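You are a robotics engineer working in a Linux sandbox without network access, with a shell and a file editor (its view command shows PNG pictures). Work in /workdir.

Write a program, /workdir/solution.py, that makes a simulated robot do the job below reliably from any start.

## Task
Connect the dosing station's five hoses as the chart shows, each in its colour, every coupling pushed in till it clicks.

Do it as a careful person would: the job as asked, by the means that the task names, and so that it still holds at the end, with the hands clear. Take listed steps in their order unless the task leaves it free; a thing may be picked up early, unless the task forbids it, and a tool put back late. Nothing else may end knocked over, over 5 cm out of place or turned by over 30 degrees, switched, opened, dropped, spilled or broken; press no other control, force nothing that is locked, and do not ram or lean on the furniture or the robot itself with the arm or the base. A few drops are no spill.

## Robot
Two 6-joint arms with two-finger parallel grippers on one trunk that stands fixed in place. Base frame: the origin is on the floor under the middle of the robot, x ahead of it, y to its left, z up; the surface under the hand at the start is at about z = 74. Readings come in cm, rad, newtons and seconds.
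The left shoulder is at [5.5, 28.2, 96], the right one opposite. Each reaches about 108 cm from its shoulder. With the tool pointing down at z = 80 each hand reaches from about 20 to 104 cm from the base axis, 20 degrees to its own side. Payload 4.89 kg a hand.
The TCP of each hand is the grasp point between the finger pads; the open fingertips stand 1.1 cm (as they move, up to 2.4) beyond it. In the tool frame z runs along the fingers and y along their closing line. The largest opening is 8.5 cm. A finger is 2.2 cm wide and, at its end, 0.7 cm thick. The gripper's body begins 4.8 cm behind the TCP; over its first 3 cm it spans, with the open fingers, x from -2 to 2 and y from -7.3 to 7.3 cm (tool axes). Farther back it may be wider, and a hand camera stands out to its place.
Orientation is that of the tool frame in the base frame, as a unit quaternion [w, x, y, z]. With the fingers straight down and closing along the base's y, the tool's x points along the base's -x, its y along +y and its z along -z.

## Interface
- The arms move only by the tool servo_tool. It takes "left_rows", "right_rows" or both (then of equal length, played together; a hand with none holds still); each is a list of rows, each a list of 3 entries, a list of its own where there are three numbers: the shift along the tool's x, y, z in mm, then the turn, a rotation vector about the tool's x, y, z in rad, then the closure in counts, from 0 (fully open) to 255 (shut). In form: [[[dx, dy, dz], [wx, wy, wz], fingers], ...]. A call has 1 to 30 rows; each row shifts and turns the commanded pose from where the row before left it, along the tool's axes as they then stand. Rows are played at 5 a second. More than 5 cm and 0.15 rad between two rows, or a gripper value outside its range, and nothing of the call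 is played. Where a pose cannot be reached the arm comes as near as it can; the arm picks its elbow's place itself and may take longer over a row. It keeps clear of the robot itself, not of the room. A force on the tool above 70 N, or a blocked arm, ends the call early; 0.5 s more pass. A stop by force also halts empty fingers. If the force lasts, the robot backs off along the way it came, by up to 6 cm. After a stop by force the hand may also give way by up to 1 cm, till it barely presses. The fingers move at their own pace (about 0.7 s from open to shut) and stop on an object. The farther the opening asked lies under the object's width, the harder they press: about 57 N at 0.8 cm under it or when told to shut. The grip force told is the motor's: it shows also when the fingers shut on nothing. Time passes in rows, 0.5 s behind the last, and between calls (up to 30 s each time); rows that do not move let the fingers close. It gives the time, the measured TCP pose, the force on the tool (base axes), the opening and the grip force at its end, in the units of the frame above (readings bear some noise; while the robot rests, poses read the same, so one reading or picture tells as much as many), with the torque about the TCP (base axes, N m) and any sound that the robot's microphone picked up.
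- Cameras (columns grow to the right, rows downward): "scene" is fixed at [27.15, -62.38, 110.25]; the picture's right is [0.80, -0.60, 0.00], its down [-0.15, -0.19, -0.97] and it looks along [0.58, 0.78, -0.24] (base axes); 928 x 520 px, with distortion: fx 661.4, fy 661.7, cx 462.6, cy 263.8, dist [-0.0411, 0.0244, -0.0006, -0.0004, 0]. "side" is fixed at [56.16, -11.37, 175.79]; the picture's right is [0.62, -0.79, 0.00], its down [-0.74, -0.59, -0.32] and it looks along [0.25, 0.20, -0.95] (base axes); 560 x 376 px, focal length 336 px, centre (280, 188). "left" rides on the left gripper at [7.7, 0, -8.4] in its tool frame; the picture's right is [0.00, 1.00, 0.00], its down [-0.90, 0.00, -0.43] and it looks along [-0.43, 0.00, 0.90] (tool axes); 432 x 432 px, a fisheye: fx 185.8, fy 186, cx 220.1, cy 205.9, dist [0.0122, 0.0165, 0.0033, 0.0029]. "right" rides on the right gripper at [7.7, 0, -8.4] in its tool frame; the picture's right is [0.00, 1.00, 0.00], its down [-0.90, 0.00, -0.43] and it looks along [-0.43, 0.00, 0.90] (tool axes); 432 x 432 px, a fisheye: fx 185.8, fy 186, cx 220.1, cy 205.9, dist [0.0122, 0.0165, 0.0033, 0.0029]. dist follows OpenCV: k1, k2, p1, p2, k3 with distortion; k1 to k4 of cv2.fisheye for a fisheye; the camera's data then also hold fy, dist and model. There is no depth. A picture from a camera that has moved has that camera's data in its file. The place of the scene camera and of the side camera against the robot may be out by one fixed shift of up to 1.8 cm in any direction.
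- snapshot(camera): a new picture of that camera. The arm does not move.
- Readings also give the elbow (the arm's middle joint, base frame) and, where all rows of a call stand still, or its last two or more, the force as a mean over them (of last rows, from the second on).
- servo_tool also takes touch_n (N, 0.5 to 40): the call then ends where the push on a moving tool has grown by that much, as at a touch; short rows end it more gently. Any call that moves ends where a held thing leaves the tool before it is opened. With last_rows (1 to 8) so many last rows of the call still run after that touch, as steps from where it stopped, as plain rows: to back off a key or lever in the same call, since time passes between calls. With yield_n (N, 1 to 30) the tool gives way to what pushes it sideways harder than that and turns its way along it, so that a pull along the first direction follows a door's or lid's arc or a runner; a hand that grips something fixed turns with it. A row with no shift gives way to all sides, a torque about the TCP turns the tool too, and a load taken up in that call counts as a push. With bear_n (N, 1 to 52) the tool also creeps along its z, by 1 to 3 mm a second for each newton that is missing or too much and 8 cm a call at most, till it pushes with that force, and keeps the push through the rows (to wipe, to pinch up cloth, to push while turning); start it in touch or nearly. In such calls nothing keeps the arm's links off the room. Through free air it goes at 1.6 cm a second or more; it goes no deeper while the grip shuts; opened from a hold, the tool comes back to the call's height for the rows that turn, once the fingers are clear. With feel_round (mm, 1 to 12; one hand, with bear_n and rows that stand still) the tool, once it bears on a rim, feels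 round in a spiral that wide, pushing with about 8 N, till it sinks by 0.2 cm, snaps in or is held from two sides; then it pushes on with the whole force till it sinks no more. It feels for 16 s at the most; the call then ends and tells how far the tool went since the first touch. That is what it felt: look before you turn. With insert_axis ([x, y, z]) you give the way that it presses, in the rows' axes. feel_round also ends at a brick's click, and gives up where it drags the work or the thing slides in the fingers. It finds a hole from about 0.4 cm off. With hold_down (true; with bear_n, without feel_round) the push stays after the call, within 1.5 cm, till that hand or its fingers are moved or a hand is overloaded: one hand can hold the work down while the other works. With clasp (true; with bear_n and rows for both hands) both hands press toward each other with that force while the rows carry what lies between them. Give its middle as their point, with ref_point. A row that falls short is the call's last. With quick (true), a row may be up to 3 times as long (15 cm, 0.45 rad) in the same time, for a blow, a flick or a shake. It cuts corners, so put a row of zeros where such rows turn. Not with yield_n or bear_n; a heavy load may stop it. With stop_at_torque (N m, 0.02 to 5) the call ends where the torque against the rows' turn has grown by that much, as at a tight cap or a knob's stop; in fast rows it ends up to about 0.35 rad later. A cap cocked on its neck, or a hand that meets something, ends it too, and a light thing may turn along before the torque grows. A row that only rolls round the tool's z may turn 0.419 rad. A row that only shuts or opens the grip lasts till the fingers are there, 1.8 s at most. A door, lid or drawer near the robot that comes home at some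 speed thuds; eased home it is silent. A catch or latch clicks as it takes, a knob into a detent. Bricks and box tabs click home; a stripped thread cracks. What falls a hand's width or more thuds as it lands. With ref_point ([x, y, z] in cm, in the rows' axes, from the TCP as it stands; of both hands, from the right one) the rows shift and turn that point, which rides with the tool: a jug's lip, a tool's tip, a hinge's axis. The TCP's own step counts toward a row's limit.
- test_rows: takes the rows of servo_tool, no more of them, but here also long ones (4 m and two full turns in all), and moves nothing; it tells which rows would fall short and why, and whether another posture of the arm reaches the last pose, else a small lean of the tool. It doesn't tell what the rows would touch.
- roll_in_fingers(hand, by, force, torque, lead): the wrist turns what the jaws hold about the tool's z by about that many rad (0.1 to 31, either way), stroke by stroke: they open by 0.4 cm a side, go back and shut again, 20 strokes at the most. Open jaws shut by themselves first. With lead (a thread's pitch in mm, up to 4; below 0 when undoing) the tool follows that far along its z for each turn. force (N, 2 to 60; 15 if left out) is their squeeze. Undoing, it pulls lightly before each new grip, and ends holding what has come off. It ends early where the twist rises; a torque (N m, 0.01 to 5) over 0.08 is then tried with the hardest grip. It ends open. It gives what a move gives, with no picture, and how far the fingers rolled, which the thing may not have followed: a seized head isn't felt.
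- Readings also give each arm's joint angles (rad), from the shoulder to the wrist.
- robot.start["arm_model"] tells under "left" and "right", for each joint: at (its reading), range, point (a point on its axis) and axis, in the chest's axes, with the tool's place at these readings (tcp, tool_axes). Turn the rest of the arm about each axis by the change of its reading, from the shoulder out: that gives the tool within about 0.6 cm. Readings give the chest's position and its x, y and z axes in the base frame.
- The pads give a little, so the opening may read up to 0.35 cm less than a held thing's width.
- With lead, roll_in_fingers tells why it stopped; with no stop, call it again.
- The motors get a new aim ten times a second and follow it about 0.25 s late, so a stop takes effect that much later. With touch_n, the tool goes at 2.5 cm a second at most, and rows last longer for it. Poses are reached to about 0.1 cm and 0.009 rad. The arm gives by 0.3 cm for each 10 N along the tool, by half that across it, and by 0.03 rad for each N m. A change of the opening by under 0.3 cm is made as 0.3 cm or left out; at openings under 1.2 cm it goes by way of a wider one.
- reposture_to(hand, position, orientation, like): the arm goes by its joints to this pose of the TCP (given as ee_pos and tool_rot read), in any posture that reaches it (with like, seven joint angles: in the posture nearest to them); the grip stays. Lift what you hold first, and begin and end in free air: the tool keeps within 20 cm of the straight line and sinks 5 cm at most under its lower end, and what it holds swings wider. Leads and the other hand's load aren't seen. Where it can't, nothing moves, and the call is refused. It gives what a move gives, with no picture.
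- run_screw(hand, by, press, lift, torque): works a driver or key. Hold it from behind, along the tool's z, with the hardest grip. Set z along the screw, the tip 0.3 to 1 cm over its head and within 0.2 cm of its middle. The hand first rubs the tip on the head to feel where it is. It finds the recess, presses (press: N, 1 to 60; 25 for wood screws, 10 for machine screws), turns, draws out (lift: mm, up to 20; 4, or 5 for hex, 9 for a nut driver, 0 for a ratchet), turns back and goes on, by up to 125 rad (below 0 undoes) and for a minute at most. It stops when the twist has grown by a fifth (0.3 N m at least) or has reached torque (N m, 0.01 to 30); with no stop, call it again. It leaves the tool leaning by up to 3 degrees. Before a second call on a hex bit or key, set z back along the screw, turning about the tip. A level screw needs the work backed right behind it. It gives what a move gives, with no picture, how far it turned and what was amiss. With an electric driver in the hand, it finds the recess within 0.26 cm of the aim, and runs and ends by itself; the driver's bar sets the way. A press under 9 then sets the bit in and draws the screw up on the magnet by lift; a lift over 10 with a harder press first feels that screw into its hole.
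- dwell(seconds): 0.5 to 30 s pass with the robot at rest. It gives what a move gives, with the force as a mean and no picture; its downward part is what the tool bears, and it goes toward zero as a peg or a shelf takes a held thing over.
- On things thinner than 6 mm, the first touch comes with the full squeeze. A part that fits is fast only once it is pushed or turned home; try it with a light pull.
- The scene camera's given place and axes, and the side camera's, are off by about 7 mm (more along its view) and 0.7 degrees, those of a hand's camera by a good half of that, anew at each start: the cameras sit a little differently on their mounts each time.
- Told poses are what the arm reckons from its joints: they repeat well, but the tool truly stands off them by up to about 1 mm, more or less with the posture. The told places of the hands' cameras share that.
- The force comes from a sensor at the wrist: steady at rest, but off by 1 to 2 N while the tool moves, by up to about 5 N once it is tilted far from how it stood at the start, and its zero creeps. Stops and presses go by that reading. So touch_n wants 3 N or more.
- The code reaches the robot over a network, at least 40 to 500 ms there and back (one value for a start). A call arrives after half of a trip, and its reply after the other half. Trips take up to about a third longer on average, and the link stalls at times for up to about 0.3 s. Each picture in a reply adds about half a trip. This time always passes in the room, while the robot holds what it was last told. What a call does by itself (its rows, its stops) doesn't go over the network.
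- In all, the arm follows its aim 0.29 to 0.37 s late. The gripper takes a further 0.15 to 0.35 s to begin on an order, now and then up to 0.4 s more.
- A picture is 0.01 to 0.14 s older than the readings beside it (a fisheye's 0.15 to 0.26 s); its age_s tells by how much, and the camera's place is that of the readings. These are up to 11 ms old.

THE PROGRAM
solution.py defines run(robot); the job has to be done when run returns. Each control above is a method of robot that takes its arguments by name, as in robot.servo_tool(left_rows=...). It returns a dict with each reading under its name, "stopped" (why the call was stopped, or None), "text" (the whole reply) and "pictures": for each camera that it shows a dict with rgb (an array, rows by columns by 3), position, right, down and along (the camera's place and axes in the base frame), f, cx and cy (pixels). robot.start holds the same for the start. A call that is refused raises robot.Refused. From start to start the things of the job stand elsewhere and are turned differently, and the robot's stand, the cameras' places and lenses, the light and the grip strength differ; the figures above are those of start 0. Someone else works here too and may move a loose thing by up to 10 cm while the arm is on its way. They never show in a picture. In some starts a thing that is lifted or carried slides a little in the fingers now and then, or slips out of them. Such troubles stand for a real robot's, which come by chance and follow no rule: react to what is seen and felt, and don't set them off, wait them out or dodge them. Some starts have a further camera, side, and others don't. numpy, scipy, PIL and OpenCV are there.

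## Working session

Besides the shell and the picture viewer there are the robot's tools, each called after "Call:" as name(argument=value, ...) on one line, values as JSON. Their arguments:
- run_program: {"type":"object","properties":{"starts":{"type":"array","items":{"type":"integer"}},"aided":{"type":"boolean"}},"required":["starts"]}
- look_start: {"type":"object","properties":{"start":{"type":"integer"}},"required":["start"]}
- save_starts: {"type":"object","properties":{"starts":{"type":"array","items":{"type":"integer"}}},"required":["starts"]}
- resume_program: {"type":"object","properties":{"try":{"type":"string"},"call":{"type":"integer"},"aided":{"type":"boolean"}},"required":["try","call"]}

Start 0 reads:
t: 0.0
left_ee_pos: [55.45, 26.71, 108.14]
left_tool_rot: [0.0, 0.0, 1.0, 0.0]
left_ft_force: [0.0, 0.0, 0.0]
left_moment: [0.0, 0.0, 0.0]
left_width: 8.51
left_grasp_force: 0.1
left_joint angles: [0.038, 0.03, 0.0, 1.698, 1.73, 1.571, 0.038]
left_elbow: [7.19, 41.3, 138.49]
right_ee_pos: [62.77, -29.83, 112.85]
right_tool_rot: [0.0, 0.0, 1.0, 0.0]
right_ft_force: [0.0, 0.0, 0.0]
right_moment: [0.0, 0.0, 0.0]
right_width: 8.51
right_grasp_force: 0.1
right_joint angles: [-0.021, 0.173, 0.0, 1.419, 1.592, 1.571, -0.023]
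right_elbow: [13.29, -41.5, 137.9]
chest position: [0.01, -0.0, 96.02]
chest axes: [[1.0, -0.0002, 0.0], [0.0002, 1.0, 0.0], [0.0, 0.0, 1.0]]
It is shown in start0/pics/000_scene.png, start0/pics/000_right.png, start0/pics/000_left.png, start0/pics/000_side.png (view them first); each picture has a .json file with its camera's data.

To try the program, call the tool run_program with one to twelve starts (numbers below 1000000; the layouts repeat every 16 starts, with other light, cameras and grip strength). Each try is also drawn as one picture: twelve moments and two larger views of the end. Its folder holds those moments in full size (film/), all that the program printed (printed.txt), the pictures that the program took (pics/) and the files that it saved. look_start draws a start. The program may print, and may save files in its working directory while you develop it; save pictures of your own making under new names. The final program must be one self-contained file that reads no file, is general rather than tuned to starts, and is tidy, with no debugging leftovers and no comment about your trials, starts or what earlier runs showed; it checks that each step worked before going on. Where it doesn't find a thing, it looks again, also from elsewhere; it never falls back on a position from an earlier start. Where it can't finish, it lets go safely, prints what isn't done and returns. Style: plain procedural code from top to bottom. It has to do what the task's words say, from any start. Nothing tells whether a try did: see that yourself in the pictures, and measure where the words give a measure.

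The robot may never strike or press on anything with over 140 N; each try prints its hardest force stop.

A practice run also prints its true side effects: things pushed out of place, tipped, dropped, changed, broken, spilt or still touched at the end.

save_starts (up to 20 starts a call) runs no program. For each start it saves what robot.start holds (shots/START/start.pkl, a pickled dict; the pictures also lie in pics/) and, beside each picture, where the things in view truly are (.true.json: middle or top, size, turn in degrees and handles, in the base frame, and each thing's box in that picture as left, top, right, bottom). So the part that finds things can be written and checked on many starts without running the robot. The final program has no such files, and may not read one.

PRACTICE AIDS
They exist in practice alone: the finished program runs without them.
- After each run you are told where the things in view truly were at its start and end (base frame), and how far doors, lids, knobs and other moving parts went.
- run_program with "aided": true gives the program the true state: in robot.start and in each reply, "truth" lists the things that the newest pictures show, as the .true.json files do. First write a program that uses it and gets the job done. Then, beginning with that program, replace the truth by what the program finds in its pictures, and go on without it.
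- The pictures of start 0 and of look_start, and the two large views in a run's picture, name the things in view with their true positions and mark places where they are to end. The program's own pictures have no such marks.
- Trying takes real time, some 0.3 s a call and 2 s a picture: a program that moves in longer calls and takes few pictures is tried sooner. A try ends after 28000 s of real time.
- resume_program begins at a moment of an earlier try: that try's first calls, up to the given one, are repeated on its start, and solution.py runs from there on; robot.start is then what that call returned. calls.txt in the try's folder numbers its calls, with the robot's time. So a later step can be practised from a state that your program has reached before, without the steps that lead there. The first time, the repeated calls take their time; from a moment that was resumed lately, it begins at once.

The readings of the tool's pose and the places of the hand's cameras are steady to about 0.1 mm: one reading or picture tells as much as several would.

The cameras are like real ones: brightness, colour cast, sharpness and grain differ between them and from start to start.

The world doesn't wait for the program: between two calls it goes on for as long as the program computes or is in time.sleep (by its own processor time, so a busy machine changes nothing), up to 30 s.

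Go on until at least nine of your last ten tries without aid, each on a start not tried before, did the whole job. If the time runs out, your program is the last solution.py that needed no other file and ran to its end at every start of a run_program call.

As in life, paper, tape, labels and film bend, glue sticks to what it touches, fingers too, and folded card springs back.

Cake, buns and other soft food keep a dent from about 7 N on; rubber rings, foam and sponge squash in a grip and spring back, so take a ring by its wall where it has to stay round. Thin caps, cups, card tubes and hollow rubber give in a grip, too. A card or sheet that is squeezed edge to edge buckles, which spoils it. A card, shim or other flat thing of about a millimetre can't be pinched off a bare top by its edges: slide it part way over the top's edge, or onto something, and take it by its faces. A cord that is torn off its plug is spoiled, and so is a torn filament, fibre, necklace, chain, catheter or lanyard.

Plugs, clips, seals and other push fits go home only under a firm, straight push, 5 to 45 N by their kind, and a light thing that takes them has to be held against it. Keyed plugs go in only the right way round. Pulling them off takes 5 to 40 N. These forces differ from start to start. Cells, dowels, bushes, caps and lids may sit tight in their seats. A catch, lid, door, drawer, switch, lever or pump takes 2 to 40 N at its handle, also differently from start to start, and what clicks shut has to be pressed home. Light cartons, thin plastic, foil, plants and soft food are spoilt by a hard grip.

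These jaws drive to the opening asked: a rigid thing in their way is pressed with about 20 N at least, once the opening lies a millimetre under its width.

```bash
cd /workdir; ls -laR . | head -50; cat start0/pics/*.json; nproc; python3 -c "import cv2, numpy, scipy; print(cv2.__version__, numpy.__version__, scipy.__version__)"
```

```text
.:
total 16
drwxr-xr-x  4 agent agent 4096 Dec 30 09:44 .
drwxr-xr-x 22 root  root  4096 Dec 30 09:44 ..
drwxr-xr-x  2 agent agent 4096 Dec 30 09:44 pics
drwxr-xr-x  3 agent agent 4096 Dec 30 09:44 start0

./pics:
total 8
drwxr-xr-x 2 agent agent 4096 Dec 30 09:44 .
drwxr-xr-x 4 agent agent 4096 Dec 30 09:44 ..

./start0:
total 12
drwxr-xr-x 3 agent agent 4096 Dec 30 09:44 .
drwxr-xr-x 4 agent agent 4096 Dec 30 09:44 ..
drwxr-xr-x 2 agent agent 4096 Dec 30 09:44 pics

./start0/pics:
total 1544
drwxr-xr-x 2 agent agent   4096 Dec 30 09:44 .
drwxr-xr-x 3 agent agent   4096 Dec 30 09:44 ..
-rw-r--r-- 1 agent agent    268 Jan  1  1970 000_left.json
-rw-r--r-- 1 agent agent 272085 Jan  1  1970 000_left.png
-rw-r--r-- 1 agent agent    268 Jan  1  1970 000_right.json
-rw-r--r-- 1 agent agent 254573 Jan  1  1970 000_right.png
-rw-r--r-- 1 agent agent    276 Jan  1  1970 000_scene.json
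-rw-r--r-- 1 agent agent 683317 Jan  1  1970 000_scene.png
-rw-r--r-- 1 agent agent    197 Jan  1  1970 000_side.json
-rw-r--r-- 1 agent agent 338061 Jan  1  1970 000_side.png
{"position": [47.76, 26.74, 116.64], "right": [-0.0011, 1.0, 0.0007], "down": [0.9021, 0.0008, 0.4314], "along": [0.4314, 0.0011, -0.9021], "f": 185.8, "cx": 220.1, "cy": 205.9, "fy": 186.0, "dist": [0.0122, 0.0165, 0.0033, 0.0029], "model": "fisheye", "age_s": 0.186}{"position": [55.0, -29.86, 121.38], "right": [-0.0007, 1.0, 0.0013], "down": [0.9022, 0.0001, 0.4313], "along": [0.4313, 0.0014, -0.9022], "f": 185.8, "cx": 220.1, "cy": 205.9, "fy": 186.0, "dist": [0.0122, 0.0165, 0.0033, 0.0029], "model": "fisheye", "age_s": 0.169}{"position": [27.15, -62.38, 110.25], "right": [0.8008, -0.599, 0.0], "down": [-0.1452, -0.1941, -0.9702], "along": [0.5811, 0.7769, -0.2423], "f": 661.4, "cx": 462.6, "cy": 263.8, "fy": 661.7, "dist": [-0.0411, 0.0244, -0.0006, -0.0004, 0], "model": "radial", "age_s": 0.107}{"position": [56.16, -11.37, 175.79], "right": [0.6192, -0.7852, 0.0], "down": [-0.7449, -0.5875, -0.3161], "along": [0.2482, 0.1958, -0.9487], "f": 336.5, "cx": 280.0, "cy": 188.0, "age_s": 0.107}2
4.12.0 2.3.5 1.16.1
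```

View /workdir/start0/pics/000_scene.png

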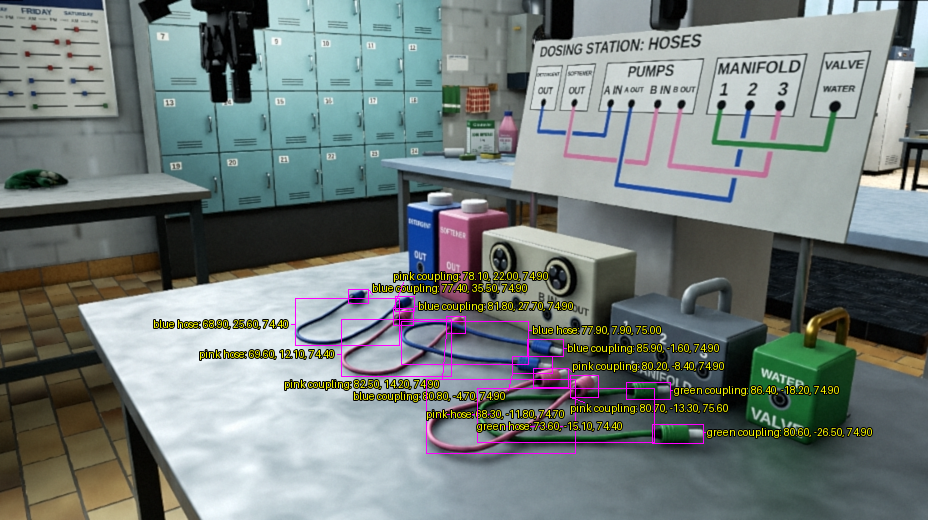

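View /workdir/start0/pics/000_right.png

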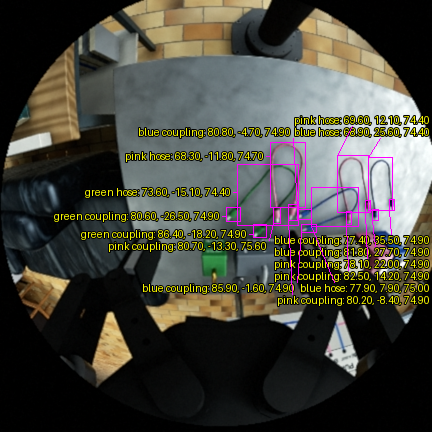

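View /workdir/start0/pics/000_left.png

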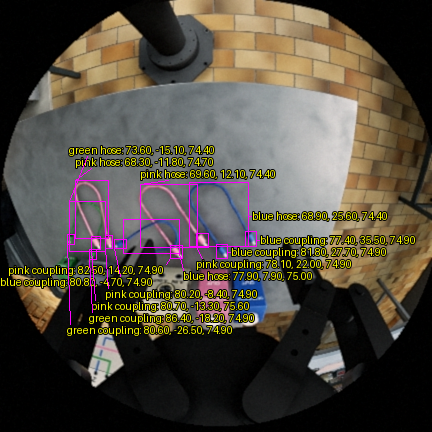

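View /workdir/start0/pics/000_side.png

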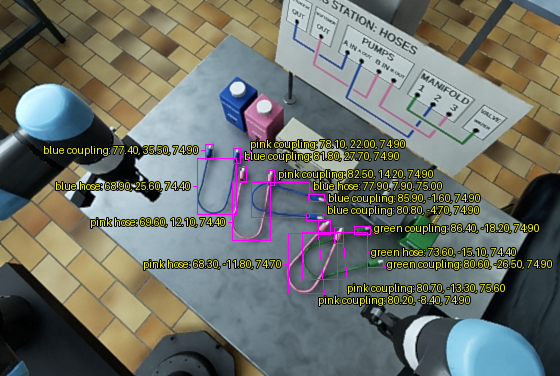

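Call:
save_starts(starts=[0,1,2,3,4,5,6,7,8,9,10,11,12,13,14,15])

```text
shots/0: start.pkl, pics/000_scene.true.json, pics/000_right.true.json, pics/000_left.true.json, pics/000_side.true.json
shots/1: start.pkl, pics/000_scene.true.json, pics/000_right.true.json, pics/000_left.true.json, pics/000_side.true.json
shots/2: start.pkl, pics/000_scene.true.json, pics/000_right.true.json, pics/000_left.true.json, pics/000_side.true.json
shots/3: start.pkl, pics/000_scene.true.json, pics/000_right.true.json, pics/000_left.true.json, pics/000_side.true.json
shots/4: start.pkl, pics/000_scene.true.json, pics/000_right.true.json, pics/000_left.true.json, pics/000_side.true.json
shots/5: start.pkl, pics/000_scene.true.json, pics/000_right.true.json, pics/000_left.true.json, pics/000_side.true.json
shots/6: start.pkl, pics/000_scene.true.json, pics/000_right.true.json, pics/000_left.true.json, pics/000_side.true.json
shots/7: start.pkl, pics/000_scene.true.json, pics/000_right.true.json, pics/000_left.true.json, pics/000_side.true.json
shots/8: start.pkl, pics/000_scene.true.json, pics/000_right.true.json, pics/000_left.true.json, pics/000_side.true.json
shots/9: start.pkl, pics/000_scene.true.json, pics/000_right.true.json, pics/000_left.true.json, pics/000_side.true.json
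shots/10: start.pkl, pics/000_scene.true.json, pics/000_right.true.json, pics/000_left.true.json, pics/000_side.true.json
shots/11: start.pkl, pics/000_scene.true.json, pics/000_right.true.json, pics/000_left.true.json, pics/000_side.true.json
shots/12: start.pkl, pics/000_scene.true.json, pics/000_right.true.json, pics/000_left.true.json, pics/000_side.true.json
shots/13: start.pkl, pics/000_scene.true.json, pics/000_right.true.json, pics/000_left.true.json, pics/000_side.true.json
shots/14: start.pkl, pics/000_scene.true.json, pics/000_right.true.json, pics/000_left.true.json, pics/000_side.true.json
shots/15: start.pkl, pics/000_scene.true.json, pics/000_right.true.json, pics/000_left.true.json, pics/000_side.true.json
```

```bash
cd /workdir; ls shots/0 shots/0/pics; cat shots/0/pics/000_scene.true.json; echo; cat shots/0/pics/000_side.true.json | head -c 1500; python3 -c "
import pickle
d=pickle.load(open('shots/0/start.pkl','rb'))
for k,v in d.items():
    if k=='pictures':
        for c,p in v.items(): print(c,{a:(b.shape if a=='rgb' else b) for a,b in p.items()})
    else: print(k,':',v)
"
```

```text
shots/0:
pics
start.pkl

shots/0/pics:
000_left.json
000_left.png
000_left.true.json
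000_right.json
000_right.png
000_right.true.json
000_scene.json
000_scene.png
000_scene.true.json
000_side.json
000_side.png
000_side.true.json
{"time_s": 0.0, "things": [{"name": "blue hose", "centre": [68.9, 25.6, 74.4], "corners": [[79.5, 26.4, 74.9], [75.1, 34.2, 74.9], [61.8, 25.2, 74.3], [64.7, 19.4, 74.3]], "top_z": 74.9, "box": [295, 298, 399, 345]}, {"name": "blue coupling", "centre": [77.4, 35.5, 74.9], "size": [1.8, 1.8, 4.2], "yaw": -61.0, "tilt": 90, "foot_top_z": [74.0, 75.8], "box": [348, 289, 368, 303]}, {"name": "blue coupling", "centre": [81.8, 27.7, 74.9], "size": [1.8, 1.8, 4.2], "yaw": -61.0, "tilt": 90, "foot_top_z": [74.0, 75.8], "box": [395, 296, 414, 311]}, {"name": "pink hose", "centre": [69.6, 12.1, 74.4], "corners": [[80.1, 12.9, 74.9], [75.8, 20.6, 74.9], [62.4, 11.6, 74.3], [65.4, 5.9, 74.3]], "top_z": 74.9, "box": [341, 319, 451, 376]}, {"name": "pink coupling", "centre": [78.1, 22.0, 74.9], "size": [1.8, 1.8, 4.2], "yaw": -60.0, "tilt": 90, "foot_top_z": [74.0, 75.8], "box": [393, 308, 413, 325]}, {"name": "pink coupling", "centre": [82.5, 14.2, 74.9], "size": [1.8, 1.8, 4.2], "yaw": -61.0, "tilt": 90, "foot_top_z": [73.9, 75.9], "box": [446, 316, 465, 333]}, {"name": "blue hose", "centre": [77.9, 7.9, 75.0], "corners": [[85.0, 0.9, 75.0], [78.2, 14.9, 75.6], [71.9, 12.1, 75.2], [79.3, -2.4, 74.9]], "top_z": 75.6, "box": [401, 321, 528, 364]}, {"name": "blue coupling", "centre": [85.9, -1.6, 74.9], "size": [1.8, 1.8, 4.2], "yaw": -160.0, "tilt": 89, "foot_top_z": [73.9, 75.9], "box": [527, 339, 563, 356]}, {"name": "blue coupling", "centre": [80.8, -4.7, 74.9], "size": [1.8, 1.8, 4.2], "yaw": -149.0, "tilt": 90, "foot_top_z": [73.9, 75.9], "box": [512, 356, 552, 373]}, {"name": "pink hose", "centre": [68.3, -11.8, 74.7], "corners": [[78.1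, -13.9, 75.5], [77.5, -8.2, 74.9], [62.0, -8.7, 74.3], [61.9, -15.7, 74.7]], "top_z": 75.5, "box": [426, 379, 575, 453]}, {"name": "pink coupling", "centre": [80.2, -8.4, 74.9], "size": [1.8, 1.8, 4.2], "yaw": -95.0, "tilt": 90, "foot_top_z": [74.0, 75.8], "box": [533, 368, 568, 387]}, {"name": "pink coupling", "centre": [80.7, -13.3, 75.6], "size": [1.8, 1.8, 4.2], "yaw": -78.0, "tilt": 90, "foot_top_z": [74.5, 76.6], "box": [570, 375, 598, 397]}, {"name": "green hose", "centre": [73.6, -15.1, 74.4], "corners": [[84.2, -16.6, 74.9], [70.1, -8.5, 74.3], [66.4, -14.7, 74.3], [78.4, -24.8, 74.9]], "top_z": 74.9, "box": [477, 388, 654, 442]}, {"name": "green coupling", "centre": [86.4, -18.2, 74.9], "size": [1.8, 1.8, 4.2], "yaw": -125.0, "tilt": 90, "foot_top_z": [74.0, 75.8], "box": [626, 382, 670, 399]}, {"name": "green coupling", "centre": [80.6, -26.5, 74.9], "size": [1.8, 1.8, 4.2], "yaw": -128.0, "tilt": 90, "foot_top_z": [74.0, 75.8], "box": [652, 424, 703, 443]}]}
{"time_s": 0.0, "things": [{"name": "blue hose", "centre": [68.9, 25.6, 74.4], "corners": [[79.5, 26.4, 74.9], [75.1, 34.2, 74.9], [61.8, 25.2, 74.3], [64.7, 19.4, 74.3]], "top_z": 74.9, "box": [197, 158, 236, 214]}, {"name": "blue coupling", "centre": [77.4, 35.5, 74.9], "size": [1.8, 1.8, 4.2], "yaw": -61.0, "tilt": 90, "foot_top_z": [74.0, 75.8], "box": [205, 144, 213, 159]}, {"name": "blue coupling", "centre": [81.8, 27.7, 74.9], "size": [1.8, 1.8, 4.2], "yaw": -61.0, "tilt": 90, "foot_top_z": [74.0, 75.8], "box": [233, 148, 240, 163]}, {"name": "pink hose", "centre": [69.6, 12.1, 74.4], "corners": [[80.1, 12.9, 74.9], [75.8, 20.6, 74.9], [62.4, 11.6, 74.3], [65.4, 5.9, 74.3]], "top_z": 74.9, "box": [232, 181, 270, 240]}, {"name": "pink coupling", "centre": [78.1, 22.0, 74.9], "size": [1.8, 1.8, 4.2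], "yaw": -60.0, "tilt": 90, "foot_top_z": [74.0, 75.8], "box": [239, 167, 246, 182]}, {"name": "pink coupling", "centre": [82.5, 14.2, 74.9], "size": [1.8, 1.8, 4.2], "yaw": -61.0, "tilt": 90, "foot_top_z": [73.9, 75.9], "box": [267, 170, 274, 185]}, {"name": "blue hose", "centre": [77.9, 7.9, 75.0], "corners": [[85.0, 0.9, 75.0], [78.2, 14.9, 75.6], [71.9, 12.1, 75.2], [79.3, -2.4, 74.9]], "top_z": 75.6, "box": [251, 182, 309, 217]}, {"name": "blue coupling", "centre": [85.9, -1.6, 74.9], "size": [1.8, 1.8, 4.2], "yaw": -160.0, "tilt": 89, "foot_top_z": [73.9, 75.9], "box": [308, 194, 324, 201]}, {"name": "blue coupling", "centre": [80.8, -4.7, 74.9], "size": [1.8, 1.8, 4.2],stopped : None
text : t: 0.0
left_ee_pos: [55.45, 26.71, 108.14]
left_tool_rot: [0.0, 0.0, 1.0, 0.0]
left_ft_force: [0.0, 0.0, 0.0]
left_moment: [0.0, 0.0, 0.0]
left_width: 8.51
left_grasp_force: 0.1
left_joint angles: [0.038, 0.03, 0.0, 1.698, 1.73, 1.571, 0.038]
left_elbow: [7.19, 41.3, 138.49]
right_ee_pos: [62.77, -29.83, 112.85]
right_tool_rot: [0.0, 0.0, 1.0, 0.0]
right_ft_force: [0.0, 0.0, 0.0]
right_moment: [0.0, 0.0, 0.0]
right_width: 8.51
right_grasp_force: 0.1
right_joint angles: [-0.021, 0.173, 0.0, 1.419, 1.592, 1.571, -0.023]
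right_elbow: [13.29, -41.5, 137.9]
chest position: [0.01, -0.0, 96.02]
chest axes: [[1.0, -0.0002, 0.0], [0.0002, 1.0, 0.0], [0.0, 0.0, 1.0]]
t : 0.0
left_ee_pos : [55.45, 26.71, 108.14]
left_tool_rot : [0.0, 0.0, 1.0, 0.0]
left_ft_force : [0.0, 0.0, 0.0]
left_moment : [0.0, 0.0, 0.0]
left_width : 8.51
left_grasp_force : 0.1
left_joint angles : [0.038, 0.03, 0.0, 1.698, 1.73, 1.571, 0.038]
left_elbow : [7.19, 41.3, 138.49]
right_ee_pos : [62.77, -29.83, 112.85]
right_tool_rot : [0.0, 0.0, 1.0, 0.0]
right_ft_force : [0.0, 0.0, 0.0]
right_moment : [0.0, 0.0, 0.0]
right_width : 8.51
right_grasp_force : 0.1
right_joint angles : [-0.021, 0.173, 0.0, 1.419, 1.592, 1.571, -0.023]
right_elbow : [13.29, -41.5, 137.9]
chest position : [0.01, -0.0, 96.02]
chest axes : [[1.0, -0.0002, 0.0], [0.0002, 1.0, 0.0], [0.0, 0.0, 1.0]]
scene {'position': array([ 27.15, -62.38, 110.25]), 'right': array([ 0.8008, -0.599 ,  0.    ]), 'down': array([-0.1452, -0.1941, -0.9702]), 'along': array([ 0.5811,  0.7769, -0.2423]), 'f': 661.4, 'cx': 462.6, 'cy': 263.8, 'fy': 661.7, 'dist': array([-0.0411,  0.0244, -0.0006, -0.0004,  0.    ]), 'model': 'radial', 'age_s': 0.107, 'rgb': (520, 928, 3)}
right {'position': array([ 55.  , -29.86, 121.38]), 'right': array([-7.0e-04,  1.0e+00,  1.3e-03]), 'down': array([9.022e-01, 1.000e-04, 4.313e-01]), 'along': array([ 0.4313,  0.0014, -0.9022]), 'f': 185.8, 'cx': 220.1, 'cy': 205.9, 'fy': 186.0, 'dist': array([0.0122, 0.0165, 0.0033, 0.0029]), 'model': 'fisheye', 'age_s': 0.169, 'rgb': (432, 432, 3)}
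left {'position': array([ 47.76,  26.74, 116.64]), 'right': array([-1.1e-03,  1.0e+00,  7.0e-04]), 'down': array([9.021e-01, 8.000e-04, 4.314e-01]), 'along': array([ 0.4314,  0.0011, -0.9021]), 'f': 185.8, 'cx': 220.1, 'cy': 205.9, 'fy': 186.0, 'dist': array([0.0122, 0.0165, 0.0033, 0.0029]), 'model': 'fisheye', 'age_s': 0.186, 'rgb': (432, 432, 3)}
side {'position': array([ 56.16, -11.37, 175.79]), 'right': array([ 0.6192, -0.7852,  0.    ]), 'down': array([-0.7449, -0.5875, -0.3161]), 'along': array([ 0.2482,  0.1958, -0.9487]), 'f': 336.5, 'cx': 280.0, 'cy': 188.0, 'age_s': 0.107, 'rgb': (376, 560, 3)}
arm_model : {'left': {'at': [0.03787, 0.02932, 0.0, 1.6989, 1.7291, 1.57097, 0.0384], 'range': [[-2.96706, 2.96706], [-1.65806, 1.95477], [0.0, 0.0], [0.03491, 2.86234], [-1.15192, 4.76475], [-2.96706, 2.96706], [-3.05433, 3.05433]], 'point': [[6.0, 42.0, 0.0], [5.48, 28.21, 0.0], [5.48, 28.21, 0.0], [7.22, 41.25, 42.48], [45.91, 39.79, 36.34], [45.43, 27.1, 36.34], [55.43, 26.72, 26.34]], 'axis': [[0.0, 0.0, -1.0], [0.0378, 0.9993, 0.0], [0.0, 0.0, 0.0], [0.0378, 0.9993, 0.0], [-0.0378, -0.9993, 0.0], [0.9993, -0.0378, 0.0008], [-0.0008, -0.0001, 1.0]], 'slides': [False, False, False, False, False, False, False], 'tcp': [55.44, 26.72, 12.14], 'tool_axes': [[-1.0, -0.0006, -0.0008], [-0.0006, 1.0, 0.0001], [0.0008, 0.0001, -1.0]]}, 'right': {'at': [-0.02164, 0.17244, 0.0, 1.4193, 1.59244, 1.57045, -0.02182], 'range': [[-2.96706, 2.96706], [-1.65806, 1.95477], [0.0, 0.0], [0.03491, 2.86234], [-1.15192, 4.76475], [-2.96706, 2.96706], [-3.05433, 3.05433]], 'point': [[6.0, -42.0, 0.0], [6.3, -28.2, 0.0], [6.3, -28.2, 0.0], [13.3, -41.46, 41.87], [52.49, -42.31, 41.05], [52.76, -29.61, 41.05], [62.77, -29.83, 31.06]], 'axis': [[0.0, 0.0, 1.0], [0.0217, 0.9998, 0.0], [0.0, 0.0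, 0.0], [0.0217, 0.9998, 0.0], [-0.0217, -0.9998, 0.0], [-0.9998, 0.0217, -0.0008], [0.0008, 0.0004, -1.0]], 'slides': [False, False, False, False, False, False, False], 'tcp': [62.78, -29.82, 16.86], 'tool_axes': [[-1.0, -0.0002, -0.0008], [-0.0002, 1.0, 0.0004], [0.0008, 0.0004, -1.0]]}}
```

```bash
cd /workdir; mkdir -p v; python3 -c "
from PIL import Image
for k in range(4):
    im=Image.new('RGB',(928*2,520*2))
    for i in range(4):
        im.paste(Image.open(f'shots/{k*4+i}/pics/000_scene.png'),((i%2)*928,(i//2)*520))
    im.save(f'v/scene{k}.png')
"
```

```text
(no output)
```

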